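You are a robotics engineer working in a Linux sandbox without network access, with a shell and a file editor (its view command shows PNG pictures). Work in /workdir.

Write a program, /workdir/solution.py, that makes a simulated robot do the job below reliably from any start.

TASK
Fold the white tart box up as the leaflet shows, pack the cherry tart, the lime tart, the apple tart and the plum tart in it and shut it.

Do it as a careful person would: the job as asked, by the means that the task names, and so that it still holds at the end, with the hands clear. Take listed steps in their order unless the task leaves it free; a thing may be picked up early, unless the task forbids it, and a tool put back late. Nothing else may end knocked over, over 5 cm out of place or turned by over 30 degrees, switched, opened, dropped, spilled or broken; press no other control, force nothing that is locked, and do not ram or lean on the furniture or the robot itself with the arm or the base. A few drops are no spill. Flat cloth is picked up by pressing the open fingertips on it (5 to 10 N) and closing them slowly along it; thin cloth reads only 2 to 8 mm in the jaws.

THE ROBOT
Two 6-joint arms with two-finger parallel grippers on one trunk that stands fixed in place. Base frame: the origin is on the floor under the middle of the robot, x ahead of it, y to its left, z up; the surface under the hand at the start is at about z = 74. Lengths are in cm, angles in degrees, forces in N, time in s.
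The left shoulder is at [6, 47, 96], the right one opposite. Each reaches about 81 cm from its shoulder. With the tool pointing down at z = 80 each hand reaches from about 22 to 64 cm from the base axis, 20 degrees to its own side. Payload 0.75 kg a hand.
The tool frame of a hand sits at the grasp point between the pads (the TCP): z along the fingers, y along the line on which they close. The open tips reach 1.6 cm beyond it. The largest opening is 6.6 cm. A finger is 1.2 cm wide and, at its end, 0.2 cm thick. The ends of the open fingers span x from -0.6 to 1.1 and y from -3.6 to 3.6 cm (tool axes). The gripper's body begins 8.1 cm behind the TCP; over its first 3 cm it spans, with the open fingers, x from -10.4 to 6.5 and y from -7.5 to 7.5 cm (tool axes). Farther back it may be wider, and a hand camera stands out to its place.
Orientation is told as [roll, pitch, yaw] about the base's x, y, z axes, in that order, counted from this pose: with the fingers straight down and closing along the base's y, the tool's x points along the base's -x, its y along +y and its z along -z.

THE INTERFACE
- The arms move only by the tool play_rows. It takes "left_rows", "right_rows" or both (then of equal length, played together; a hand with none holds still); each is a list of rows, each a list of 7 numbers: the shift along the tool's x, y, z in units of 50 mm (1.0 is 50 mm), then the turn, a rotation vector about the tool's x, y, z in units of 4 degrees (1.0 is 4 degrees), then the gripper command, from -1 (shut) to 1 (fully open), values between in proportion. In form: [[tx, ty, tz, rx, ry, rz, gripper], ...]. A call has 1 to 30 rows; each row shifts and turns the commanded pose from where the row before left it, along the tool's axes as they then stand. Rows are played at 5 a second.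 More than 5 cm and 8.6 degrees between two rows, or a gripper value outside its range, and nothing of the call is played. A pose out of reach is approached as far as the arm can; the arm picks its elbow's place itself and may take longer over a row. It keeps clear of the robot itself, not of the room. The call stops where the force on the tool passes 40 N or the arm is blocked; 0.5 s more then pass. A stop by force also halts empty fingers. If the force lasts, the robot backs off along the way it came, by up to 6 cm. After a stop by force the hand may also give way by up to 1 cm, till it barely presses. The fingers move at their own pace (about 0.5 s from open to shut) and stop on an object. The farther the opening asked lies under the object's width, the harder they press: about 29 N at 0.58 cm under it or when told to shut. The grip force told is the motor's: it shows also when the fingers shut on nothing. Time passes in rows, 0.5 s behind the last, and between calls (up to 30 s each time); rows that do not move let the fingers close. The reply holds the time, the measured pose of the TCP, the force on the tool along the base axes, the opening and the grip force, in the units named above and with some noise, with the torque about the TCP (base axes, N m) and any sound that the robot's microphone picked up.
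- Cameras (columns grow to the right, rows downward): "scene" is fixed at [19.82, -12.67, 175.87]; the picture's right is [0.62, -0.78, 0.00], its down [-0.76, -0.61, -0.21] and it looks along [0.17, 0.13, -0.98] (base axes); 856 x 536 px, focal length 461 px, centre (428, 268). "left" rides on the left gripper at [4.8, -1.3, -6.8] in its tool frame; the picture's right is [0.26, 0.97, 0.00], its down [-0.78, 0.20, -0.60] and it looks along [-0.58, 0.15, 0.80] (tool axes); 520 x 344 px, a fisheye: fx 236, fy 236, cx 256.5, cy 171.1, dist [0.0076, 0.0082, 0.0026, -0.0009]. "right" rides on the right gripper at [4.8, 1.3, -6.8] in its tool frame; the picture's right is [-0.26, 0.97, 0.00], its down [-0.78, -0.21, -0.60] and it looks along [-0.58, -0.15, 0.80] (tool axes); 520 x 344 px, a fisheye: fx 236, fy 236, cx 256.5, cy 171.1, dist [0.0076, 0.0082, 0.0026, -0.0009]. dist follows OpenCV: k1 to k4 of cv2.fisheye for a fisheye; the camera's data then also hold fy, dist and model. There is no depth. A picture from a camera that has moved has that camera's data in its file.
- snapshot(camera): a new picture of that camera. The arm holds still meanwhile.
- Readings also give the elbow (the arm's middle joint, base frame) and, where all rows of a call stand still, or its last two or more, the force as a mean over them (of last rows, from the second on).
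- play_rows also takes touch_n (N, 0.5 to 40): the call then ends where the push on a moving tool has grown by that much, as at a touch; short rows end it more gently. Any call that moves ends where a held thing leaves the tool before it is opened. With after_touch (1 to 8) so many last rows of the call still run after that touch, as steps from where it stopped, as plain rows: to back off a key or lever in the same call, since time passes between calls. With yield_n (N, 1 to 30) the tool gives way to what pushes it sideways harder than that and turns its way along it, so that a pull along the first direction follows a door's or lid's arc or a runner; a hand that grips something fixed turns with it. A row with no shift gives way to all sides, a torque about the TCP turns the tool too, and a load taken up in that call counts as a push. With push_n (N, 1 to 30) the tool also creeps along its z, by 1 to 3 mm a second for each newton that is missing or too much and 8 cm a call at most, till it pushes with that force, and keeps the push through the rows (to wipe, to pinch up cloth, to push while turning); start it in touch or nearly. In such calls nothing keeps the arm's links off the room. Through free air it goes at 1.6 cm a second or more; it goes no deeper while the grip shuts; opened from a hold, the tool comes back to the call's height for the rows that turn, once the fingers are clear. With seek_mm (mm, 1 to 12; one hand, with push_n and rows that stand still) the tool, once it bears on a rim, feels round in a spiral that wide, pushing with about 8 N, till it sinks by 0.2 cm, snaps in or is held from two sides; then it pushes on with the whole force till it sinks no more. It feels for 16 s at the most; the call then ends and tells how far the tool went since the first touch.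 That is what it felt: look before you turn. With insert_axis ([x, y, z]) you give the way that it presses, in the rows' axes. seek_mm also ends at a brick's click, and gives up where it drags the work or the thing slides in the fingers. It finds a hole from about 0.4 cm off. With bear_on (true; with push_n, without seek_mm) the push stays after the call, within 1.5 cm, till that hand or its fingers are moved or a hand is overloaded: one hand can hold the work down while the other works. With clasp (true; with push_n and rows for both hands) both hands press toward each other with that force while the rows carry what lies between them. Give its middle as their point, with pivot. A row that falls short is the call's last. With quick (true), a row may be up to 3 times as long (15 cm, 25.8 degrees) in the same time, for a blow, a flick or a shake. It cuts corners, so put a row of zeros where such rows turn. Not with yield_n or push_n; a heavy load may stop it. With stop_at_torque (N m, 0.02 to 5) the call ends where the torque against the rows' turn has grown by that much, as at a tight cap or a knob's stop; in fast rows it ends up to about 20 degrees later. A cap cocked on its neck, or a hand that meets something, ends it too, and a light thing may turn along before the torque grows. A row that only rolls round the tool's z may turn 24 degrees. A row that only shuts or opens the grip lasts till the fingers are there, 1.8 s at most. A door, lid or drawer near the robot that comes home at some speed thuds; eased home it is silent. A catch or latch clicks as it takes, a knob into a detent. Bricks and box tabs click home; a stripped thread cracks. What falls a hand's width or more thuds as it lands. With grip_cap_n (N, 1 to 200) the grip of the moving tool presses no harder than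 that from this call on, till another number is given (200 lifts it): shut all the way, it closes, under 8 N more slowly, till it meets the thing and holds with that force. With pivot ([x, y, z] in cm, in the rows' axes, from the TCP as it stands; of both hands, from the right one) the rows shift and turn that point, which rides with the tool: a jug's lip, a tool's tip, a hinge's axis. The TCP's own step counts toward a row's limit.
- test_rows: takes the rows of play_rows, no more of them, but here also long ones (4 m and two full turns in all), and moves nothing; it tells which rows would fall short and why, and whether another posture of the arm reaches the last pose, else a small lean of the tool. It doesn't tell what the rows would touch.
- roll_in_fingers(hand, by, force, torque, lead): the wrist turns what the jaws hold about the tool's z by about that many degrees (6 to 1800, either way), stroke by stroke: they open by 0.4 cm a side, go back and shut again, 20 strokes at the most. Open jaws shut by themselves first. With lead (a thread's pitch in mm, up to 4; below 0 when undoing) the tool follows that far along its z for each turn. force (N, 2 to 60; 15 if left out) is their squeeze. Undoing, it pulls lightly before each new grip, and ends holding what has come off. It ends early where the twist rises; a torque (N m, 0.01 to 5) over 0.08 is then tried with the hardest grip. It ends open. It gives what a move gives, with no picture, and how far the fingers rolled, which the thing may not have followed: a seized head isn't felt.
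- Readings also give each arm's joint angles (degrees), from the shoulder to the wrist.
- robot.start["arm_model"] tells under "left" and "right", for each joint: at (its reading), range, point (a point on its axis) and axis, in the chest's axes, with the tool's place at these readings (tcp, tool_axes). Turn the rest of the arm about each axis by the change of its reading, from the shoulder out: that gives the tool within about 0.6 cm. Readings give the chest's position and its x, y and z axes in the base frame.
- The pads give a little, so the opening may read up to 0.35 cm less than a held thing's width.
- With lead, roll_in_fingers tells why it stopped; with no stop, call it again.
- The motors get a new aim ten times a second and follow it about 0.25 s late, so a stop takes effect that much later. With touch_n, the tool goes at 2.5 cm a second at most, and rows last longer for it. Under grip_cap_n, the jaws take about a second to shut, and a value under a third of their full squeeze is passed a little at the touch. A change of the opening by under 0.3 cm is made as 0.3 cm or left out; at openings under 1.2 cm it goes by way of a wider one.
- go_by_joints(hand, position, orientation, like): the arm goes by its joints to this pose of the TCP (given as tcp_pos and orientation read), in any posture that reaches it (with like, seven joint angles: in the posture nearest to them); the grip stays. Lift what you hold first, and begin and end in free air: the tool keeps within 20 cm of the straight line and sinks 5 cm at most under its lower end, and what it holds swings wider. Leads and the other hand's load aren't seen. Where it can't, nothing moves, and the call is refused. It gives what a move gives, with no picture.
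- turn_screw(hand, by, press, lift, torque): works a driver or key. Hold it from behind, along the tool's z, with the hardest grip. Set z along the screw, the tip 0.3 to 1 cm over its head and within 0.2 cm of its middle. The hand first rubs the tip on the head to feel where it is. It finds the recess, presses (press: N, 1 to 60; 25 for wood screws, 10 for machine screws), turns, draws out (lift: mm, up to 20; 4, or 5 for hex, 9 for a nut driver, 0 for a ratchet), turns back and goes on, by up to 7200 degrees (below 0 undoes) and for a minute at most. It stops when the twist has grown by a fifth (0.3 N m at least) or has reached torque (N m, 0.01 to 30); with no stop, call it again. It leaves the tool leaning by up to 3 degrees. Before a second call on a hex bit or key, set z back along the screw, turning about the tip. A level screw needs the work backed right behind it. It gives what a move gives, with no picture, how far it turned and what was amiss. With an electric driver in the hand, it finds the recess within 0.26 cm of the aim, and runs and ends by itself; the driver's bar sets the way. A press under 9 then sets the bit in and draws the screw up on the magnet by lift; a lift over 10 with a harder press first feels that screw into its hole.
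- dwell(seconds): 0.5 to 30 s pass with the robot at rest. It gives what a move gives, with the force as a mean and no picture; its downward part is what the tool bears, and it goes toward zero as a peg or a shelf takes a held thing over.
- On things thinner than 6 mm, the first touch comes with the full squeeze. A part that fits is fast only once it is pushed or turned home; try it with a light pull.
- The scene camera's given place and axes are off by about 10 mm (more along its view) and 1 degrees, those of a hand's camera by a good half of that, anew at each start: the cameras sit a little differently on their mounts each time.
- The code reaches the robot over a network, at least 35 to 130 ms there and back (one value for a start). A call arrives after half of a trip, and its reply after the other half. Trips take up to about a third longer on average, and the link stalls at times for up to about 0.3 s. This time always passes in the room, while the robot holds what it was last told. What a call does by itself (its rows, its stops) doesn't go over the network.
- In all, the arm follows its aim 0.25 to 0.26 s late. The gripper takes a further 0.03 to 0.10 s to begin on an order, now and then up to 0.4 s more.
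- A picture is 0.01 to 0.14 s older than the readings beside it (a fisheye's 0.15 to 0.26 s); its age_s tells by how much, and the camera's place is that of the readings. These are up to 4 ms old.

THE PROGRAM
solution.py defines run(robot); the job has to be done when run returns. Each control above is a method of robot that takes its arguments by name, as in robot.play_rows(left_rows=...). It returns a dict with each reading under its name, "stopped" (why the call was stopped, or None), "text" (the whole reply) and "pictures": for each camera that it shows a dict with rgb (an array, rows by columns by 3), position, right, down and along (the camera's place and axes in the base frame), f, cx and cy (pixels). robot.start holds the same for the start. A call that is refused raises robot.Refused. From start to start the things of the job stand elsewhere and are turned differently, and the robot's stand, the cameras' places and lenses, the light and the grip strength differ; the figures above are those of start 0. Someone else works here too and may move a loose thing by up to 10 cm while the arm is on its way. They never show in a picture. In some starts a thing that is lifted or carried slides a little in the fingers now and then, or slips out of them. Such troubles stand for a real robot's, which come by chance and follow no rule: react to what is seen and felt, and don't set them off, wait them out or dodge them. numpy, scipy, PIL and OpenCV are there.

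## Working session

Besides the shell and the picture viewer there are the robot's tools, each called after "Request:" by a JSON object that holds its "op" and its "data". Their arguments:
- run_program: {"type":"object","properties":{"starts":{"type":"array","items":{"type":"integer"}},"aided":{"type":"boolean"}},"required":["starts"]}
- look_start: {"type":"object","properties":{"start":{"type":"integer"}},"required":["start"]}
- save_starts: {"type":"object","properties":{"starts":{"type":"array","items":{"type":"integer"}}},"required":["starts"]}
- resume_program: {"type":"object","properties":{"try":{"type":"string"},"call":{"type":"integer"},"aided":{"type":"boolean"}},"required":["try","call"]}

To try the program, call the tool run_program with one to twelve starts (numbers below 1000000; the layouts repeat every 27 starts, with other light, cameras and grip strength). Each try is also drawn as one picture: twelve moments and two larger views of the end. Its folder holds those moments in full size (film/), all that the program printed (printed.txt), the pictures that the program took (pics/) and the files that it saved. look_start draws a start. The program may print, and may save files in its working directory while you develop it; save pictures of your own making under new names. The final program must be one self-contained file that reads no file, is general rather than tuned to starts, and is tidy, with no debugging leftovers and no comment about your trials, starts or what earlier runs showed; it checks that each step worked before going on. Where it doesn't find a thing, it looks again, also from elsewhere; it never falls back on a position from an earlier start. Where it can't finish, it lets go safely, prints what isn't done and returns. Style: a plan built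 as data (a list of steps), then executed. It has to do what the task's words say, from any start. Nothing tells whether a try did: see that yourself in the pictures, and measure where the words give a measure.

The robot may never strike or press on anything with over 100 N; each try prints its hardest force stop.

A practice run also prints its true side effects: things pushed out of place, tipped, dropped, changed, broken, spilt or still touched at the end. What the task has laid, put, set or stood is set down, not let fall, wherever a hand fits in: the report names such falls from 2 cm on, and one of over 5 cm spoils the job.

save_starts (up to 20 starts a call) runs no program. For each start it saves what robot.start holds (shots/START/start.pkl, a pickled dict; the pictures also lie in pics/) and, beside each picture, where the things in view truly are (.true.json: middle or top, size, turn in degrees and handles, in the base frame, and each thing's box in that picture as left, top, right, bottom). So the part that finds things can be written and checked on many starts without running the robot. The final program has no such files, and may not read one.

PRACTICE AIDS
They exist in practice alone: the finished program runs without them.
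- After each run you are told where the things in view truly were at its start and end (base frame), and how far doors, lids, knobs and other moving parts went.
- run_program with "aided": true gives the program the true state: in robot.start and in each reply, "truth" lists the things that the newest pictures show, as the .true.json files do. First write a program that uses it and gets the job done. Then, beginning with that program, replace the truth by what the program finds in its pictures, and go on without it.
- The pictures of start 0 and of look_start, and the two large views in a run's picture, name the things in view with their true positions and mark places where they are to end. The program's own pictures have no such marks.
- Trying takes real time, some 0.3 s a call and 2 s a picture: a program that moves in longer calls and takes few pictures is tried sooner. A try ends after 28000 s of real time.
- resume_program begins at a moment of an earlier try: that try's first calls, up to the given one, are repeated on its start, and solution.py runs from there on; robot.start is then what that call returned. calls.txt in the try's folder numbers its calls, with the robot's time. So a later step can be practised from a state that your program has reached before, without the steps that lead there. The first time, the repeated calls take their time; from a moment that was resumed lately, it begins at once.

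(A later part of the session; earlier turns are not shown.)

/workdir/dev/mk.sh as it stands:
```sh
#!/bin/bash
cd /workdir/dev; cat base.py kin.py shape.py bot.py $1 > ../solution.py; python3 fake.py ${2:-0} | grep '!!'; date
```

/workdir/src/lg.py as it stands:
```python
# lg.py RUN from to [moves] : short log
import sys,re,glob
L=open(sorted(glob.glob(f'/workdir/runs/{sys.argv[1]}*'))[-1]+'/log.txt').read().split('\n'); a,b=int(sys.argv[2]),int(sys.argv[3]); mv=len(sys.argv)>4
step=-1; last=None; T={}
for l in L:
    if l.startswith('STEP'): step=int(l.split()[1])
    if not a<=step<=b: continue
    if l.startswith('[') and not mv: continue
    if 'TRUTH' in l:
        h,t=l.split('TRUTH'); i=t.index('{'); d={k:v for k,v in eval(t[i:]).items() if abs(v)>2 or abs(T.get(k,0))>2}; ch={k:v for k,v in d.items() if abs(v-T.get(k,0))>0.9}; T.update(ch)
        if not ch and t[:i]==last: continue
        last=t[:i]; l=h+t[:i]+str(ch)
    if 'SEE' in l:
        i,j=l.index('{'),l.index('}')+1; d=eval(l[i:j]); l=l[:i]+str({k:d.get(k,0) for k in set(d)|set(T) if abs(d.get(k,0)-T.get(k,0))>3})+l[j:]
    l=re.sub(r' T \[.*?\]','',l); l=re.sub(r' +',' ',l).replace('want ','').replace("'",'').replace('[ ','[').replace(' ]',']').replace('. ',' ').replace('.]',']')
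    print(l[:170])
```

```bash
cd /workdir/src; python3 lg.py 057_start15 0 30; echo; python3 lg.py 057_start21 0 30 | cut -c1-150; echo; python3 lg.py 057_start21 2 2 1
```

```text
STEP 0 after call 0 t=0 find_box []
 [4] left ([49.7, -3.7, 74.1], -174.0, 0) {}
 CAL [49.85 -4.06 185.18] 0.88 [-0.9 -0.1 -0.1 2 -1.9 0.2 -0.1 -0.4 -0.2 -0.7 0.2 0.1 0.3 -0.5 0.3] [-0.1 0 -0.1 -1.4 0.9 -0.2 0.1 0.4 0.1 1.3 0.2 -1.8 0 -0.1 -0.2]
STEP 1 after call 14 t=13 scout []
 RETRY the cherry tart is not to be seen
FAILED the cherry tart is not to be seen


STEP 0 after call 0 t=0 find_box []
 [4] left ([46.6, 4.0, 74.1], -29.0, 0) {}
 CAL [46.54 4.07 -29.52] 0.71 [-0.1 0.1 0.1 0.6 -0.3 0.5 -0.1 -0.1 0.1 0.2 0.1 -0.4 0.1 -0.1 0.4] [-0.4 -0.2 0.2 1.1 0.4 -0.5 0.2 0.2 0.1 0.1 0.3 0.1 
STEP 1 after call 14 t=14 scout []
 EDGE 31.0
 TARTS {cherry: array([38.5 , 31.75]), lime: array([44.5, -29.5]), apple: array([54.25, 30.25]), plum: array([71.5, -29])} {cherry: 2.7, lime: 4.8, ap
STEP 2 after call 26 t=26 make_room []
 ASIDE lime [44.5 -36.5] 1.2
 TART lime right lean 0 looks 30 45 merit 0.82 [44.5 -29.5] [44.64 -29.32] -> [44.5 -36.5]
 SET lime [44.5 -36.5] [44.33 -36.43]
STEP 3 after call 42 t=49 drag_box []
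 [45] left ([41.1, 2.3, 74.2], -3.0, 0) {}
 SEE [40.98 2.34 -3.86] {} 0.76
 [49] left ([40.4, 2.6, 74.2], 0.0, 0) {}
 SEE [40.28 2.59 -0.58] {} 0.76
STEP 4 after call 50 t=67 crease_panel [inner, 22, 90, 1, 0]
 SEE [40.31 2.45 -0.43] {} 0.66
 stroke 1 0 44
 [61] left ([40.4, 2.2, 74.2], -1.0, 0) {inner: 15.7}
 SEE [40.24 2.06 -0.98] {} 0.66
 stroke 1 0 44
 [69] left ([40.5, 1.7, 74.2], -1.0, 0) {inner: 31.5}
 SEE [40.35 1.57 -0.92] {} 0.64
STEP 5 after call 72 t=97 drag_box []
STEP 6 after call 72 t=97 crease_panel [side+, 80, 147, 1, 6.3]
 SEE [40.32 1.65 -1.01] {} 0.66
 stroke -1 0 44
 !!EASE 78 left [-3.1 7] [-40.87 89.23 2.08 -1.47 90.45 50.14]
 !! [left hand out of reach, approached as far as the arm can: row 5 (row 5: joint 2 at its end (1 is at the shoulder); short by 1.7 cm and 0.0 degree
 RETRY a pose is out of reach
 !!EASE 79 left [-1.7 12] [-40.65 78.67 2.08 -1.2 100.36 50.16]
 SEE [40.3 1.67 -1.01] {} 0.67
 stroke -1 0 44
 !!EASE 89 left [-3.1 7] [-40.87 89.23 2.08 -1.47 90.45 50.15]
 !! [left hand out of reach, approached as far as the arm can: row 5 (row 5: joint 2 at its end (1 is at the shoulder); short by 1.7 cm and 0.0 degree
 RETRY a pose is out of reach
 !!EASE 90 left [-1.7 11] [-40.93 78.67 2.08 -1.26 100.57 49.87]
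 SEE [40.32 1.66 -1.02] {} 0.66
 stroke -1 0 44
 !!EASE 100 left [-3.1 7] [-40.86 89.23 2.08 -1.47 90.45 50.17]
 !! [left hand out of reach, approached as far as the arm can: row 4 (row 4: joint 2 at its end (1 is at the shoulder); short by 0.9 cm and 0.0 degree
 RETRY a pose is out of reach
 !!EASE 101 left [-1.7 11] [-40.7 78.67 2.08 -1.26 100.44 50.09]
 SEE [40.31 1.67 -1.01] {} 0.67
 stroke -1 0 44
 !!EASE 111 left [-3.1 7] [-40.86 89.23 2.08 -1.47 90.45 50.16]
 !! [left hand out of reach, approached as far as the arm can: row 5 (row 5: joint 2 at its end (1 is at the shoulder); short by 1.7 cm and 0.0 degree
 RETRY a pose is out of reach
 !!EASE 112 left [-1.8 11] [-40.46 78.68 2.08 -1.39 100.58 50.21]
FAILED a pose is out of reach


STEP 2 after call 26 t=26 make_room []
 ASIDE lime [44.5 -36.5] 1.2
[27] t=29 l [-30.27 13.81 21.6] off [0.19 0.12 0.28] r [-0 -0.2 0] F [5 -1 1] w 6.6 gf 0.1
[28] t=31 r [14.94 -29.91 9.2] off [0.52 -0.1 -0.02] r [-0.2 -0.1 0.2] F [1 2 2] w 6.6 gf 0.1
 [29] right ([46.6, 4.0, 74.1], -29.0, 0) {}
 TART lime right lean 0 looks 30 45 merit 0.82 [44.5 -29.5] [44.64 -29.32] -> [44.5 -36.5]
[30] t=32 r [14.79 -29.99 3.5] off [0.34 -0.04 0.03] r [-0.4 -0.1 -0.4] F [1 1 2] w 6.6 gf 0.1
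[31] t=34 r [14.79 -29.99 3.5] off [-0.07 -0.1 -0.21] r [-0.5 0.1 -0] F [4 4 -3] w 6.6 gf 0.1
[32] t=34 r [14.79 -29.99 3.5] off [0.06 0.12 -0.04] r [-0.3 0 0] F [-0 -1 -2] w 6.6 gf 0.0
[34] t=36 r [14.79 -29.99 1.3] off [0.14 0.37 0.11] r [0.5 -0.3 -0.1] F [0 2 2] w 6.6 gf 0.1
[35] t=39 r [14.79 -29.99 1.3] off [-0.03 0.14 -0.04] r [-0.3 0.1 -0.2] F [-1 -2 3] w 4.67 gf 2.0
[36] t=41 r [18.21 -36.31 3.7] off [-0.15 0.13 -0.02] r [-0 -0 0.2] F [4 6 -4] w 4.65 gf 1.9
[37] t=42 r [18.21 -36.31 3.7] off [-0.15 0.12 -0.02] r [-0 -0 0.2] F [4 5 -3] w 4.65 gf 1.6
[38] t=43 r [18.21 -36.31 3.7] off [-0.09 0.05 -0.03] r [-0 -0 0.4] F [1 2 -2] w 4.65 gf 1.6
[39] t=45 r [18.21 -36.31 1.2] off [-0.03 0.08 0.09] r [-0 0.1 0.4] F [1 0 1] w 4.65 gf 1.9
[40] t=46 r [18.21 -36.31 1.3] off [-0.09 -0.11 -0.05] r [-0.3 0.2 0.4] F [2 3 -2] w 6.15 gf 0.0
[41] t=49 r [18.21 -36.31 10.3] off [0.09 -0.05 0.09] r [-0 0 0.4] F [-0 0 -3] w 6.55 gf 0.1
 SET lime [44.5 -36.5] [44.33 -36.43]
```

```bash
cd /workdir/src; python3 lg.py 057_start16 3 30| cut -c1-120 | head -70; echo; python3 lg.py 057_start0 1 30 | cut -c1-150 | grep -v '^ SEE' | head -70
```

```text
STEP 3 after call 26 t=28 drag_box []
 [29] left ([41.0, 2.4, 74.2], 3.0, 0) {}
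 SEE [40.92 2.31 3.12] {} 0.64
 [33] left ([40.2, 2.6, 74.2], 1.0, 0) {}
 SEE [40.16 2.58 0.89] {} 0.69
STEP 4 after call 34 t=46 crease_panel [inner, 22, 90, 1, 0]
 SEE [40.15 2.46 1.01] {} 0.64
 stroke 1 0 44
 [45] left ([40.3, 2.3, 74.2], 0.0, 0) {inner: 15.7}
 SEE [40.26 2.15 0.81] {} 0.63
 stroke 1 0 44
 [53] left ([40.4, 2.1, 74.2], 0.0, 0) {inner: 33.2}
 SEE [40.37 1.97 0.98] {inner: 36.3} 0.62
STEP 5 after call 56 t=79 drag_box []
STEP 6 after call 56 t=79 crease_panel [side+, 80, 147, 1, 6.3]
 SEE [40.32 1.99 0.83] {} 0.67
 stroke -1 0 44
 !!EASE 62 left [-1 7] [-40.48 82.87 14.95 -1.53 83.92 48.88]
 !!EASE 63 left [-0.8 0] [-40.52 82.55 15.59 -1.53 83.59 48.85]
 !! [stopped in row 13 (left hand): the held thing left the tool; the commanded pose is now the measured one]
 [66] left ([40.2, 1.8, 74.2], 4.0, 0) {side+: 19.4}
 SEE [40.07 1.72 3.95] {} 0.65
 stroke -1 0 44
 [74] left ([39.2, 1.4, 74.1], 6.0, 0) {side+: 27.2}
 SEE [39.07 1.28 6.54] {} 0.69
 stroke -1 0 44
 [82] left ([38.0, 0.9, 74.2], 9.0, 0) {side+: 33.3}
 SEE [37.87 0.76 9.25] {inner: 36.3} 0.7
 stroke -1 0 44
 [89] right ([36.8, 0.2, 74.1], 11.0, 0) {side+: 124.3}
 [92] left ([36.7, 0.0, 74.2], 11.0, 0) {side+: 68.0}
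 SEE [36.63 -0.07 10.9] {inner: 36.3} 0.73
 stroke -1 0 44
 [99] right ([35.7, -0.5, 74.1], 13.0, 0) {side+: 138.2, front ear+: -8.3, back ear+: -8.3}
 [102] left ([35.3, -1.0, 74.2], 14.0, 0) {side+: 79.0}
 SEE [35.27 -1.23 14.03] {inner: 36.3, back ear+: 1.8, front ear+: 0} 0.69
 stroke -1 0 44
 !! [stopped in row 8 (left hand): the held thing left the tool; the commanded pose is now the measured one]
 [110] right ([34.8, -1.4, 74.1], 15.0, 0) {inner: 32.3, side+: 143.6, front ear+: -21.1, back ear+: -21.1}
 [113] left ([34.4, -1.7, 74.2], 15.0, 0) {side+: 83.3, front ear+: -6.6, back ear+: -6.7}
 SEE [34.38 -1.94 15.71] {inner: 36.2} 0.66
STEP 7 after call 116 t=176 drag_box []
 [119] left ([37.5, 2.9, 74.2], 8.0, 0) {}
 SEE [39.66 2.95 3.43] {inner: 36.0} 0.32
 [123] left ([37.1, 2.5, 74.2], 7.0, 0) {}
 SEE [39.35 2.69 1.62] {inner: 35.7} 0.32
STEP 8 after call 124 t=194 crease_panel [side-, 80, 147, 1, 5]
 SEE [37.11 2.46 6.96] {side-: 47.0} 0.68
 stroke 1 0 44
 [134] right ([37.5, 2.4, 74.2], 6.0, 0) {}
 [137] left ([37.8, 2.2, 74.2], 7.0, 0) {}
 SEE [37.69 2.15 6.85] {side-: 28.7, front ear-: 6.0, back ear-: 8.1} 0.72
 stroke 1 0 44
 [145] left ([30.7, 1.2, 91.8], 14.0, 65) {}
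 [147] left ([42.0, 2.7, 92.0], 14.0, 65) {}
 SEE [36.59 1.25 3.16] {side-: 41.0, front ear-: 6.0, back ear-: 7.9} 0.03
 stroke 1 0 44
 [152] right ([37.4, 1.7, 75.3], 4.0, 10) {}
 [155] left ([29.6, 1.0, 91.7], 13.0, 65) {side+: 82.3}
 [157] left ([41.0, 1.9, 92.0], 13.0, 65) {}
 SEE [36.45 1.48 0.11] {side-: 54.2, back ear-: -4.2} 0.02
 stroke 1 0 40
 [162] right ([37.3, 1.4, 75.7], 1.0, 13) {}
 [165] left ([29.5, 1.6, 91.7], 11.0, 64) {}
 [167] left ([40.8, 2.0, 92.0], 11.0, 65) {back: -2.1}
 SEE [36.24 1.25 -0.48] {side-: 55.7, back ear-: -5.2} 0.02
 stroke 1 0 40
 [172] right ([37.2, 1.2, 75.6], 1.0, 13) {}
 [175] left ([29.4, 1.4, 91.7], 10.0, 64) {}
 [177] left ([40.6, 1.7, 92.1], 11.0, 65) {}

STEP 1 after call 14 t=13 scout []
 [16] scene ([47.6, 12.5, 74.1], 4.0, 0) {}
 EDGE 26.25
 TARTS {cherry: array([44.5, 37.5]), lime: array([34 , -30.75]), apple: array([30.75, 34]), plum: array([58.75, -30.75])} {cherry: 3.0, lime: 3.6, app
STEP 2 after call 26 t=26 make_room []
 ASIDE lime [50.5 -33.5] 0.7
 TART lime right lean 0 looks 34 64 merit 0.67 [34 -30.75] [33.63 -30.75] -> [50.5 -33.5]
 RETRY the lime tart is not in the jaws
 ASIDE lime [50.5 -33.5] 0.7
 TART lime right lean 0 looks 19 64 merit 0.67 [33.63 -30.75] [33.6 -30.77] -> [50.5 -33.5]
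 SET lime [50.5 -33.5] [50.63 -33.62]
STEP 3 after call 52 t=66 drag_box []
 [55] left ([40.3, 3.3, 74.2], 1.0, 0) {}
 [59] left ([39.2, 3.0, 74.2], 1.0, 0) {}
STEP 4 after call 60 t=83 crease_panel [inner, 22, 90, 1, 0]
 stroke 1 0 44
 [71] left ([39.0, 2.4, 74.2], -1.0, 0) {inner: 15.1}
 stroke 1 0 44
 [79] left ([39.2, 1.8, 74.2], -1.0, 0) {inner: 28.0}
STEP 5 after call 82 t=113 drag_box []
 [85] left ([39.3, 3.3, 74.2], 1.0, 0) {}
STEP 6 after call 86 t=124 crease_panel [side+, 80, 147, 1, 6.3]
 stroke -1 0 44
 [97] left ([38.9, 3.2, 74.2], 3.0, 0) {}
 stroke -1 0 44
 [105] left ([38.4, 3.0, 74.2], 5.0, 0) {side+: 5.7}
 stroke -1 0 44
 [113] left ([37.9, 2.6, 74.2], 9.0, 0) {side+: 22.0}
 stroke -1 0 44
 [121] left ([37.2, 2.3, 74.1], 12.0, 0) {side+: 28.6}
 stroke -1 0 44
 [129] left ([36.6, 2.2, 74.2], 14.0, 0) {side+: 38.3}
 stroke -1 0 44
 !! [stopped in row 9 (left hand): the held thing left the tool; the commanded pose is now the measured one]
 [137] right ([36.8, 2.2, 74.1], 14.0, 0) {side+: 135.4}
 [140] left ([36.2, 1.6, 74.1], 14.0, 0) {side+: 75.4}
 stroke -1 0 44
 !! [stopped in row 12 (left hand): the held thing left the tool; the commanded pose is now the measured one]
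 [148] right ([35.0, 1.3, 74.1], 16.0, 0) {side+: 137.7, front ear+: -6.0, back ear+: -6.0}
 [151] left ([34.9, 1.0, 74.1], 16.0, 0) {side+: 79.4}
 stroke -1 0 44
 !! [stopped in row 7 (left hand): the held thing left the tool; the commanded pose is now the measured one]
 [159] right ([34.3, 0.7, 74.1], 17.0, 0) {side+: 145.9, front ear+: -26.4, back ear+: -26.4}
 [162] left ([34.2, 0.6, 74.1], 17.0, 0) {side+: 84.4, front ear+: -8.4, back ear+: -8.3}
STEP 7 after call 165 t=239 drag_box []
 [168] left ([36.0, 3.2, 74.2], 11.0, 0) {}
 [172] left ([35.4, 2.8, 74.2], 10.0, 0) {}
STEP 8 after call 173 t=256 crease_panel [side-, 80, 147, 1, 5]
 stroke 1 0 44
 !!EASE 180 left [-0.9 8] [-67.21 49.68 82.32 3.03 47.5 11.58]
 !! ["left hand out of reach, approached as far as the arm can: row 8 (row 8: the arm would meet the robots body; short by 0.7 cm and 1.0 degrees)"]
 RETRY a pose is out of reach
 !!EASE 181 left [-0.3 3] [-67.17 46.53 82.72 2.1 49.62 12.37]
 !! ["left hand out of reach, approached as far as the arm can: row 1 (row 1: the arm would meet the robots body; short by 0.4 cm and 1.0 degrees)"]
 !!EASE 182 left [-0.3 3] [-67.16 46.5 82.83 2.07 49.45 12.4]
 stroke 1 0 44
 !!EASE 192 left [-0.9 7] [-67.42 49.65 82.37 3.04 47.49 11.18]
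 !! ["left hand out of reach, approached as far as the arm can: row 4 (row 4: the arm would meet the robots body; short by 0.5 cm and 0.0 degrees)"]
 RETRY a pose is out of reach
 !!EASE 193 left [-0.4 0] [-67.4 46.26 82.23 2.63 50.92 11.82]
 !! ["left hand out of reach, approached as far as the arm can: row 1 (row 1: the arm would meet the robots body; short by 0.5 cm and 1.0 degrees)"]
 !!EASE 194 left [-0.4 0] [-67.4 46.32 82.31 2.63 50.78 11.81]
 stroke 1 0 44
 !!EASE 204 left [-0.9 7] [-67.4 49.68 82.33 3.04 47.51 11.24]
 !! ["left hand out of reach, approached as far as the arm can: row 4 (row 4: the arm would meet the robots body; short by 0.9 cm and 0.0 degrees)"]
 RETRY a pose is out of reach
 !!EASE 205 left [-0.2 0] [-67.49 45.83 82.06 2.51 51.64 11.72]
 stroke 1 0 44
 !!EASE 215 left [-0.9 7] [-67.4 49.67 82.34 3.04 47.5 11.25]
 !! ["left hand out of reach, approached as far as the arm can: row 4 (row 4: the arm would meet the robots body; short by 0.9 cm and 0.0 degrees)"]
```

```bash
cd /workdir/src; ls -la; wc -l *.py; cat mk.sh; cat a_geo.py b_arm.py
```

```text
total 260
drwxr-xr-x 3 agent agent  4096 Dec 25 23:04 .
drwxr-xr-x 8 agent agent  4096 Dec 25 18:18 ..
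-rw-r--r-- 1 agent agent  9272 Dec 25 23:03 a_geo.py
-rw-r--r-- 1 agent agent 10975 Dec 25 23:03 b_arm.py
-rw-r--r-- 1 agent agent 10652 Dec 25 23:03 c_see.py
-rw-r--r-- 1 agent agent  4270 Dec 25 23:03 c_tart.py
-rw-r--r-- 1 agent agent  2545 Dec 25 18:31 cal.pkl
-rw-r--r-- 1 agent agent  8252 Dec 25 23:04 d_job.py
-rw-r--r-- 1 agent agent 10426 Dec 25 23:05 e_ops.py
-rw-r--r-- 1 agent agent  7433 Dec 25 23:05 f_roll.py
-rw-r--r-- 1 agent agent  2627 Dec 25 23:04 fake.py
-rw-r--r-- 1 agent agent  9741 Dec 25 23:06 g_pack.py
-rw-r--r-- 1 agent agent  1017 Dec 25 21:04 lg.py
-rwxr-xr-x 1 agent agent   239 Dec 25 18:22 mk.sh
drwxr-xr-x 2 agent agent  4096 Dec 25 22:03 old
-rw-r--r-- 1 agent agent 20593 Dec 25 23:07 room9.png
-rw-r--r-- 1 agent agent   409 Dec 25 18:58 sn.py
-rw-r--r-- 1 agent agent   529 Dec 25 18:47 t10.py
-rw-r--r-- 1 agent agent   830 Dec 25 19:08 t11.py
-rw-r--r-- 1 agent agent  1593 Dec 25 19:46 t12.py
-rw-r--r-- 1 agent agent  1165 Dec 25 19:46 t13.py
-rw-r--r-- 1 agent agent  1322 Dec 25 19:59 t14.py
-rw-r--r-- 1 agent agent   747 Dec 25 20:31 t15.py
-rw-r--r-- 1 agent agent   853 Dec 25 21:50 t16.py
-rw-r--r-- 1 agent agent   803 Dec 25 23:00 t17.py
-rw-r--r-- 1 agent agent   573 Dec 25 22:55 t18.py
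-rw-r--r-- 1 agent agent  1527 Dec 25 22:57 t19.py
-rw-r--r-- 1 agent agent   727 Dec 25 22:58 t20.py
-rw-r--r-- 1 agent agent  1645 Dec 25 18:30 t5.py
-rw-r--r-- 1 agent agent  1151 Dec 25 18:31 t6.py
-rw-r--r-- 1 agent agent  1053 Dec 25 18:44 t7.py
-rw-r--r-- 1 agent agent  1264 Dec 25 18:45 t8.py
-rw-r--r-- 1 agent agent  1100 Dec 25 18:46 t9.py
-rw-r--r-- 1 agent agent  3389 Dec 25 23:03 util.py
-rw-r--r-- 1 agent agent  1158 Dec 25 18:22 x1.py
-rw-r--r-- 1 agent agent   469 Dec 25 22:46 x10.py
-rw-r--r-- 1 agent agent   162 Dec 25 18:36 x2.py
-rw-r--r-- 1 agent agent   661 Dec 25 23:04 x3.py
-rw-r--r-- 1 agent agent  1341 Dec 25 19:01 x4.py
-rw-r--r-- 1 agent agent  1863 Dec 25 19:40 x5.py
-rw-r--r-- 1 agent agent   403 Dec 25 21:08 x6.py
-rw-r--r-- 1 agent agent   141 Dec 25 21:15 x7.py
-rw-r--r-- 1 agent agent  1175 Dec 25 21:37 x8.py
-rw-r--r-- 1 agent agent  3051 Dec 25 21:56 x9.py
-rw-r--r-- 1 agent agent  5466 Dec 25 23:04 z_dev.py
   231 a_geo.py
   218 b_arm.py
   193 c_see.py
    87 c_tart.py
   178 d_job.py
   194 e_ops.py
   138 f_roll.py
    43 fake.py
   186 g_pack.py
    16 lg.py
     9 sn.py
    10 t10.py
    13 t11.py
    22 t12.py
    15 t13.py
    27 t14.py
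    10 t15.py
    24 t16.py
    14 t17.py
    12 t18.py
    29 t19.py
    15 t20.py
    28 t5.py
    19 t6.py
    18 t7.py
    24 t8.py
    20 t9.py
    61 util.py
    16 x1.py
     6 x10.py
     2 x2.py
     6 x3.py
    16 x4.py
    28 x5.py
     6 x6.py
     3 x7.py
    15 x8.py
    51 x9.py
    93 z_dev.py
  2096 total
#!/bin/bash
# mk.sh EXP START : library + harness + experiment -> solution.py, then a dry run
cd /workdir/src; cat [a-y]_*.py z_dev.py $1 | grep -v '# dev$' > ../solution.py; [ -n "$2" ] && python3 fake.py $2 | grep -e '!!' -e Error; date
import re
from functools import cached_property

import cv2
import numpy as np
from scipy.linalg import block_diag
from scipy.spatial.transform import Rotation

TABLE = 74.0
CARD = 0.3
X, Y, Z = np.eye(3)
TOOL_DOWN = np.diag([-1.0, 1.0, -1.0])


# ---------------------------------------------------------------- geometry

def unit(v):
    return np.asarray(v, float) / np.linalg.norm(v)


def sin(deg):
    return np.sin(np.radians(deg))


def cos(deg):
    return np.cos(np.radians(deg))


def expm(v):
    return Rotation.from_rotvec(v).as_matrix()


def logm(R):
    return Rotation.from_matrix(R).as_rotvec()


def rot(axis, deg):
    x, y, z = unit(axis)
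    K = np.array([[0, -z, y], [z, 0, -x], [-y, x, 0]])
    return np.eye(3) + sin(deg) * K + (1 - cos(deg)) * K @ K


def heading(deg):
    return np.array([cos(deg), sin(deg), 0.0])


def tool(along, closing):
    """Axes of a tool whose fingers point `along` and close as nearly as can be along `closing`."""
    z = unit(along)
    y = unit(closing - z * np.dot(closing, z))
    return np.c_[np.cross(y, z), y, z]


class Camera:
    """A picture with the place and the lens it was taken with."""

    def __init__(self, picture):
        self.rgb = picture['rgb']
        self.at = np.array(picture['position'], float)
        axes = np.c_[picture['right'], picture['down'], picture['along']]
        self.R = Rotation.from_matrix(axes).as_matrix()
        self.f = np.array([picture['f'], picture.get('fy') or picture['f']], float)
        self.centre = np.array([picture['cx'], picture['cy']], float)
        self.fisheye = picture.get('model') == 'fisheye'
        self.dist = picture.get('dist')

    def stretch(self, angle):
        return 1 + sum(k * angle ** (2 * i + 2) for i, k in enumerate(self.dist))

    def project(self, points):
        q = (np.asarray(points, float) - self.at) @ self.R
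        if not self.fisheye:
            return self.centre + self.f * q[..., :2] / np.maximum(q[..., 2:], 1e-3)
        r = np.linalg.norm(q[..., :2], axis=-1, keepdims=True) + 1e-9
        angle = np.arctan2(r, q[..., 2:])
        return self.centre + self.f * q[..., :2] / r * angle * self.stretch(angle)

    def rays(self, pixels):
        q = (np.asarray(pixels, float) - self.centre) / self.f
        r = np.linalg.norm(q, axis=-1, keepdims=True) + 1e-9
        angle = r if self.fisheye else np.arctan(r)
        for _ in range(4 if self.fisheye else 0):
            angle = r / self.stretch(angle)
        return np.concatenate([q / r * np.sin(angle), np.cos(angle)], -1) @ self.R.T

    def on_level(self, pixels, z):
        d = self.rays(pixels)
        return self.at + d * (z - self.at[2]) / np.minimum(d[..., 2:], -1e-3)


def sample(image, pixels):
    """The image at these (rows, columns, 2) pixel places; zero outside it."""
    pixels = np.asarray(pixels, np.float32)
    return cv2.remap(image, pixels[..., 0], pixels[..., 1], cv2.INTER_LINEAR)


# ---------------------------------------------------------------- the box

def both_sides(half):
    return half + [(-u, v) for u, v in half[::-1]]


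def blank_panels():
    """name: (parent, point on the crease, way from the crease to the free edge, convex outline).

    Places are (u, v) on the flat blank, from the middle of the floor; v runs toward the front wall.
    """
    panels = {
        'floor': (None, None, None, both_sides([(8.15, -8.15), (8.15, 8.15)])),
        'front': ('floor', (0, 8.15), (0, 1), both_sides([(8.15, 8.15), (8.15, 13.3)])),
        'rim': ('front', (0, 13.3), (0, 1), both_sides([(7.9, 13.3), (7.9, 13.9)])),
        'inner': ('rim', (0, 13.9), (0, 1), both_sides([(7.9, 13.9), (7.6, 18.88)])),
        'back': ('floor', (0, -8.15), (0, -1), both_sides([(8.15, -13.25), (8.15, -8.15)])),
        'lid': ('back', (0, -13.25), (0, -1), both_sides([(7.65, -28.5), (7.65, -13.25)])),
        'flap': ('lid', (0, -28.5), (0, -1), both_sides([(6.05, -32.7), (7.3, -28.5)])),
    }
    side = [(8.15, -7.8), (13.3, -7.8), (13.3, 7.8), (8.15, 7.8)]
    ear = [(8.45, 7.8), (13.13, 7.8), (13.13, 11.7), (12.15, 13.72), (8.45, 13.72)]
    wing = [(7.65, -13.6), (9.3, -14.6), (10.75, -16.2), (12.08, -18.7), (12.08, -26.1), (7.65, -27.9)]
    tab = [(2.86, 18.8), (6.1, 18.8), (6.1, 19.2), (2.86, 19.2)]
    for s, sign in (('+', 1), ('-', -1)):
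        panels['side' + s] = ('floor', (8.15 * sign, 0), (sign, 0), [(u * sign, v) for u, v in side])
        panels['wing' + s] = ('lid', (7.65 * sign, -21), (sign, 0), [(u * sign, v) for u, v in wing])
        panels['tab' + s] = ('inner', (4.5 * sign, 18.8), (0, 1), [(u * sign, v) for u, v in tab])
        for end, way in (('front', 1), ('back', -1)):
            outline = [(u * sign, v * way) for u, v in ear]
            panels[f'{end} ear{s}'] = ('side' + s, (10.8 * sign, 7.8 * way), (0, way), outline)
    return panels


PANELS = blank_panels()
CREASES = list(PANELS)[1:]


def carried_by(name):
    """The creases between the floor and this panel."""
    return [] if name == 'floor' else carried_by(PANELS[name][0]) + [name]


class Slab:
    """A panel of the flat blank: the planes that bound it, and points round its outline."""

    def __init__(self, name):
        outline = np.c_[PANELS[name][3], np.zeros(len(PANELS[name][3]))]
        creases = [PANELS[other][1:3] for other in CREASES if name in (other, PANELS[other][0])]
        normals, limits, white, points, outward = [Z, -Z], [CARD, 0.0], [True, True], [], []
        for a, b in zip(outline, np.roll(outline, -1, axis=0)):
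            normal = unit(np.cross(b - a, Z))
            normal *= np.sign(normal @ (a - outline.mean(axis=0)))
            normals.append(normal)
            limits.append(normal @ a)
            white.append(any(abs(((a + b)[:2] / 2 - at) @ way) < 0.01 for at, way in creases))
            count = max(int(np.linalg.norm(b - a) / 0.5), 1)
            points += [a + (b - a) * (i + 0.5) / count for i in range(count)]
            outward += [normal] * count
        self.normals, self.limits, self.white = np.array(normals), np.array(limits), np.array(white)
        self.points, self.outward = np.array(points), np.array(outward)


SLABS = {name: Slab(name) for name in PANELS}


class Box:
    """Where the box lies, and how far each crease is folded (degrees).

    The blank is the same on both sides, so u is always counted away from the robot.
    """

    def __init__(self, x, y, yaw, fold=None):
        self.x, self.y, self.yaw = x, y, yaw
        self.fold = {name: 0.0 for name in CREASES} | (fold or {})

    def but(self, fold):
        return Box(self.x, self.y, self.yaw, self.fold | fold)

    def toward(self, goal, share):
        """The box on its way to where another lies."""
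        return Box(self.x + share * (goal.x - self.x), self.y + share * (goal.y - self.y),
                   self.yaw + share * (goal.yaw - self.yaw), self.fold)

    @property
    def flip(self):
        """1 where the front wall is toward the robot's left, -1 where it is toward its right."""
        return 1 if cos(self.yaw) > 0 else -1

    @property
    def R(self):
        return rot(Z, self.yaw) * [self.flip, 1, 1]

    def bearing(self, angle):
        """The heading in the room of a way that is turned by this angle from u toward v."""
        return self.yaw + (angle if self.flip > 0 else 180 - angle)

    def point(self, u, v, z=0.0):
        return np.array([self.x, self.y, TABLE]) + self.R @ [u, v, z]

    @cached_property
    def frames(self):
        """For each panel, the turn and the shift that take it from the flat blank into the room."""
        frames = {'floor': (self.R, self.point(0, 0))}
        for name in CREASES:
            parent, crease, way, _ = PANELS[name]
            R, t = frames[parent]
            pivot = np.array([*crease, CARD / 2])
            turn = rot(np.cross([*way, 0], Z), self.fold[name])
            frames[name] = (R @ turn, t + R @ (pivot - turn @ pivot))
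        return frames

    def trace(self, origin, rays, names=PANELS):
        """How far each ray runs before it meets a panel, and whether it meets white there or a cut edge."""
        frames = self.frames
        depth, white = np.full(len(rays), np.inf), np.zeros(len(rays), bool)
        for name in names:
            (R, t), slab = frames[name], SLABS[name]
            closing = (slab.normals @ R.T) @ rays.T + 1e-12
            reach = (slab.limits - slab.normals @ R.T @ (origin - t))[:, None] / closing
            entries = np.where(closing < 0, reach, 0)
            enter = entries.max(axis=0)
            hit = (enter < np.where(closing > 0, reach, np.inf).min(axis=0)) & (enter < depth)
            depth[hit], white[hit] = enter[hit], slab.white[entries[:, hit].argmax(axis=0)]
        return depth, white

    def distance(self, points, names=PANELS):
        """How far each point is from these panels, or a little less."""
        return np.min([((points - t) @ R @ SLABS[name].normals.T - SLABS[name].limits).max(axis=1)
                       for name, (R, t) in self.frames.items() if name in names] + [np.full(len(points), 99.0)], axis=0)


def standing(box):
    """The panels that stand up from the table."""
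    return [name for name in CREASES if sum(box.fold[crease] for crease in carried_by(name)) > 20]
from a_geo import *  # dev


# ---------------------------------------------------------------- the arms

UPPER_ARM, FOREARM, HAND, CRANK = 30.59, 30.0, 19.97, 11.3
WIDE = 6.6
GIVE = 0.01 / np.array([1.2, 4.3, 3.2, 0.45, 1.2, 0.3])    # degrees per N cm
STICTION = np.array([0.22, 0.58, 0.46, 0.11, 0.1, 0.32])    # degrees
SAG = np.array([0, 0.0233, 0.022, 0.16, 0.13, 0])    # degrees per cm that the hand's weight hangs out
SHOULDER = {'left': np.array([6.0, 47.0, 96.0]), 'right': np.array([6.0, -47.0, 96.0])}
OTHER = {'left': 'right', 'right': 'left'}


def joints_for(side, p, R):
    """Waist, upper arm and forearm (both from upright), forearm roll, wrist pitch and wrist roll, in degrees."""
    wrist = p - HAND * R[:, 2] - SHOULDER[side]
    d = min(np.linalg.norm(wrist), UPPER_ARM + FOREARM - 0.01)
    waist = np.degrees(np.arctan2(wrist[1], wrist[0]))
    upper = np.degrees(np.arctan2(np.hypot(*wrist[:2]), wrist[2])
                       - np.arccos((UPPER_ARM ** 2 + d * d - FOREARM ** 2) / (2 * UPPER_ARM * d)))
    elbow = 180 - np.degrees(np.arccos((UPPER_ARM ** 2 + FOREARM ** 2 - d * d) / (2 * UPPER_ARM * FOREARM)))
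    M = (rot(Z, waist) @ rot(Y, upper + elbow)).T @ R
    hand = np.degrees([np.arctan2(M[1, 2], M[0, 2]), np.arccos(np.clip(M[2, 2], -1, 1)), np.arctan2(M[2, 1], -M[2, 0])])
    return np.r_[waist, upper, elbow, hand]


def chain(side, q):
    """The tool's place and axes at these joint angles, and how it moves with each joint (cm, radians)."""
    p, R, axes = SHOULDER[side], np.eye(3), []
    for angle, axis, length in zip(q, (Z, Y, Y, Z, Y, Z), (0, UPPER_ARM, FOREARM, 0, 0, HAND)):
        axes.append((R @ axis, p))
        R = R @ rot(axis, angle)
        p = p + length * R[:, 2]
    return p, R, np.array([np.r_[np.cross(axis, p - at), axis] for axis, at in axes]).T


def hand_spheres(p, R, width):
    """Balls that hold the hand: middles and radii. The first six are the ends of the fingers."""
    finger = ((1.2, 0.2, 0.5), (0, 0.4, 0.7), (-1.5, 0.7, 0.9), (-3, 1.0, 1.2), (-5, 1.4, 1.6), (-7, 1.7, 1.9))
    balls = [[0.35, s * (width / 2 + out), z, r] for z, out, r in finger for s in (-1, 1)]
    balls += [[0, y, -9.5, 1.9] for y in range(-6, 7, 2)]
    balls += [[0, 0, z, 3.6] for z in (-12, -15, -18, -21)]
    balls += [[-8, 0, -9.8, 2.8], [-5, 0, -11.5, 2.0], [4.8, 0, -8, 2.2], [4.5, 0, -10, 2.2]]
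    balls = np.array(balls)
    return p + balls[:, :3] @ R.T, balls[:, 3]


def hand_gap(one, two):
    (P, r), (Q, s) = hand_spheres(*one), hand_spheres(*two)
    return (np.linalg.norm(P[:, None] - Q, axis=2) - r[:, None] - s).min()


def ease(side, p, R):
    """How far this pose lies inside the arm's limits, in about centimetres; below zero it is not to be used."""
    q = joints_for(side, p, R)
    reach = np.linalg.norm(p - HAND * R[:, 2] - SHOULDER[side])
    middles, radii = hand_spheres(p, R, WIDE)
    off_body = (np.maximum(middles[:, 0] - 17.5, middles[:, 2] - 84) - radii).min()
    return min(59.6 - reach, (80 - q[1]) / 3, (123 - q[4]) / 3, (q[4] - 12) / 3, (170 - abs(q[5])) / 3,
               (168 - abs(q[3])) / 3, off_body)


class Failed(Exception):
    """A step did not do what it should."""


class Stopped(Failed):
    """A move was stopped before its end."""


class Pose:
    """A point `tip` of the tool (tool axes) is to be at `point`, pushing on the room with `push` (N)."""

    def __init__(self, point, R, tip=(0, 0, 1.6), width=None, push=(0, 0, 0), rows=1, swing=False):
        self.R, self.tip, self.push = R, np.array(tip, float), np.array(push, float)
        self.p = np.array(point, float) - R @ self.tip
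        self.width, self.rows, self.swing = width, rows, swing


class Arm:
    """One arm: turns poses in the room into rows, allowing for its soft joints and for what its readings miss."""

    def __init__(self, side, reply):
        self.side = side
        self.width = WIDE
        self.slack = np.zeros(6)
        self.errors = np.zeros(15)    # joint zeros, shoulder's shift, camera's shift and turn on its mount
        self.spread = np.diag(np.r_[1.0, 0.6, 0.6, 3.5, 1.5, 0.6, [0.45] * 3, [0.6] * 3, [0.6] * 3] ** 2)
        self.read(reply)
        self.restart()

    def read(self, reply):
        self.p = np.array(reply[self.side + '_tcp_pos'], float)
        self.R = Rotation.from_euler('xyz', reply[self.side + '_orientation'], degrees=True).as_matrix() @ TOOL_DOWN
        self.opening = reply[self.side + '_width']
        self.force = np.array(reply[self.side + '_wrist_force'], float)
        self.torque = np.array(reply[self.side + '_torque'], float)
        self.joints = reply[self.side + '_joint angles']

    def true_pose(self, p=None, R=None, errors=None):
        """Where the tool really is when it is read to be at this pose (the present one if none is given)."""
        errors = self.errors if errors is None else errors
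        q = joints_for(self.side, *((self.p, self.R) if p is None else (p, R)))
        p, R, _ = chain(self.side, q + errors[:6])
        return p + errors[6:9], R

    def camera_pose(self, camera, p, R, errors):
        """Where a camera that was read at `camera`, with the tool at (p, R), really was."""
        at, axes = self.true_pose(p, R, errors)
        return (at + axes @ (R.T @ (camera[0] - p) + errors[9:12]),
                axes @ expm(np.radians(errors[12:])) @ R.T @ camera[1])

    def restart(self):
        """Go on from where the arm is read to be."""
        self.aim = self.p, self.R
        self.want = self.told = self.true_pose()
        self.push, self.trim = np.zeros(3), np.zeros(3)

    def route(self, poses, step, turn):
        """One (place, axes, opening, tip, push) for each row on the way through these poses."""
        (p0, R0), push0, width, way = self.want, self.push, self.width, []
        for pose in poses:
            width = width if pose.width is None else pose.width
            a, b = p0 + R0 @ pose.tip, pose.p + pose.R @ pose.tip
            if pose.swing:
                q0, q1 = joints_for(self.side, p0, R0), joints_for(self.side, pose.p, pose.R)
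                marks = [chain(self.side, q0 + (q1 - q0) * t)[:2] for t in np.linspace(0, 1, 7)]
                marks = [(p + R @ pose.tip, R) for p, R in marks]
                for (point, _), z in zip(marks, np.linspace(a[2], b[2], 7)):
                    point[2] = max(point[2], z)
                marks[0], marks[-1] = (a, R0), (b, pose.R)
            else:
                marks = [(a, R0), (b, pose.R)]
            legs = [(a, b - a, Ra, logm(Ra.T @ Rb)) for (a, Ra), (b, Rb) in zip(marks, marks[1:])]
            needs = np.cumsum([0] + [max(np.linalg.norm(d) / step, np.degrees(np.linalg.norm(r)) / turn, 1e-6)
                                     for _, d, _, r in legs])
            count = max(pose.rows, int(np.ceil(needs[-1])))
            for share in np.arange(1, count + 1) / count:
                at = np.interp(share * needs[-1], needs, np.arange(len(needs)))
                k = min(int(at), len(legs) - 1)
                start, shift, R, turned = legs[k]
                R = R @ expm(turned * (at - k))
                way.append((start + shift * (at - k) - R @ pose.tip, R, width, pose.tip,
                            push0 + (pose.push - push0) * share))
            p0, R0, push0 = pose.p, pose.R, pose.push
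        return way

    def row(self, p, R, width, tip, push):
        """The row that takes the tool to this pose."""
        q, before = (joints_for(self.side, at - self.errors[6:9], axes) for at, axes in ((p + self.trim, R), self.told))
        self.slack = np.clip(self.slack + (q - before) / 0.12, -1, 1)
        self.want, self.told, self.push, self.width = (p, R), (p + self.trim, R), push, width
        levers = chain(self.side, q)[2].T
        give = GIVE * (levers @ np.r_[push, np.cross(R @ tip, push)])
        sag = SAG * (levers @ np.r_[-Z, np.cross(17 * R[:, 2], Z)])
        p, R, _ = chain(self.side, q - self.errors[:6] + give - sag + STICTION * self.slack)
        at, axes = self.aim
        shift, turn = axes.T @ (p - at), np.degrees(logm(axes.T @ R))
        over = max(1, np.linalg.norm(shift) / 4.95, np.linalg.norm(turn) / 8.5)
        shift, turn = shift / over, turn / over
        self.aim = at + axes @ shift, axes @ expm(np.radians(turn))
        return [float(v) for v in (*shift / 5, *turn / 4, np.clip(2 * width / WIDE - 1, -1, 1))]


class Arms:
    """Both arms of the robot."""

    def __init__(self, robot):
        self.robot = robot
        self.arm = {side: Arm(side, robot.start) for side in SHOULDER}
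        self.clicks = 0

    def __getitem__(self, side):
        return self.arm[side]

    def go(self, poses, step=3.5, turn=7.0, rest=0, folding=True, **options):
        """Move the hands named in `poses` through their poses together."""
        ways = {side: self[side].route(way, step, turn) for side, way in poses.items()}
        first, count = 0, max(len(way) for way in ways.values()) + rest
        while first < count:
            span = range(first, min(first + 30, count))
            rows = {side + '_rows': [self[side].row(*way[min(i, len(way) - 1)]) for i in span]
                    for side, way in ways.items()}
            reply = self.robot.play_rows(**rows, **options)
            for arm in self.arm.values():
                arm.read(reply)
            self.clicks += sum(line.count('click') for line in reply['text'].splitlines() if line.startswith('heard'))
            stopped = reply['stopped'] or ('a pose is out of reach' if 'out of reach' in reply['text'] else '')
            if folding and 'left the tool' in stopped:    # card that gives way in the jaws feels like a lost load
                first += int(re.search(r'row (\d+)', stopped)[1])
                for side in ways:
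                    self[side].aim = self[side].p, self[side].R
            elif stopped:
                for arm in self.arm.values():
                    arm.restart()
                raise Stopped(stopped)
            else:
                first = span.stop

    def settle(self, side, pose, within=0.15, **options):
        """Go to a pose, and trim the hand's commands from here on by what the readings show it to miss."""
        arm = self[side]
        for _ in range(3):
            self.go({side: [pose]}, rest=1, **options)
            p, R = arm.true_pose()
            miss = pose.p - p + (pose.R - R) @ pose.tip
            if np.linalg.norm(miss) < within:
                return
            arm.trim = np.clip(arm.trim + 0.7 * miss, -1, 1)

    def anchor(self, side):
        """Tell an arm in free air its pose outright, so that the rows after it start from a known command."""
        arm = self[side]
        p, R = arm.aim
        orientation = Rotation.from_matrix(R @ TOOL_DOWN).as_euler('xyz', degrees=True)
        arm.read(self.robot.go_by_joints(hand=side, position=p.tolist(), orientation=orientation.tolist(),
                                         like=arm.joints))
```

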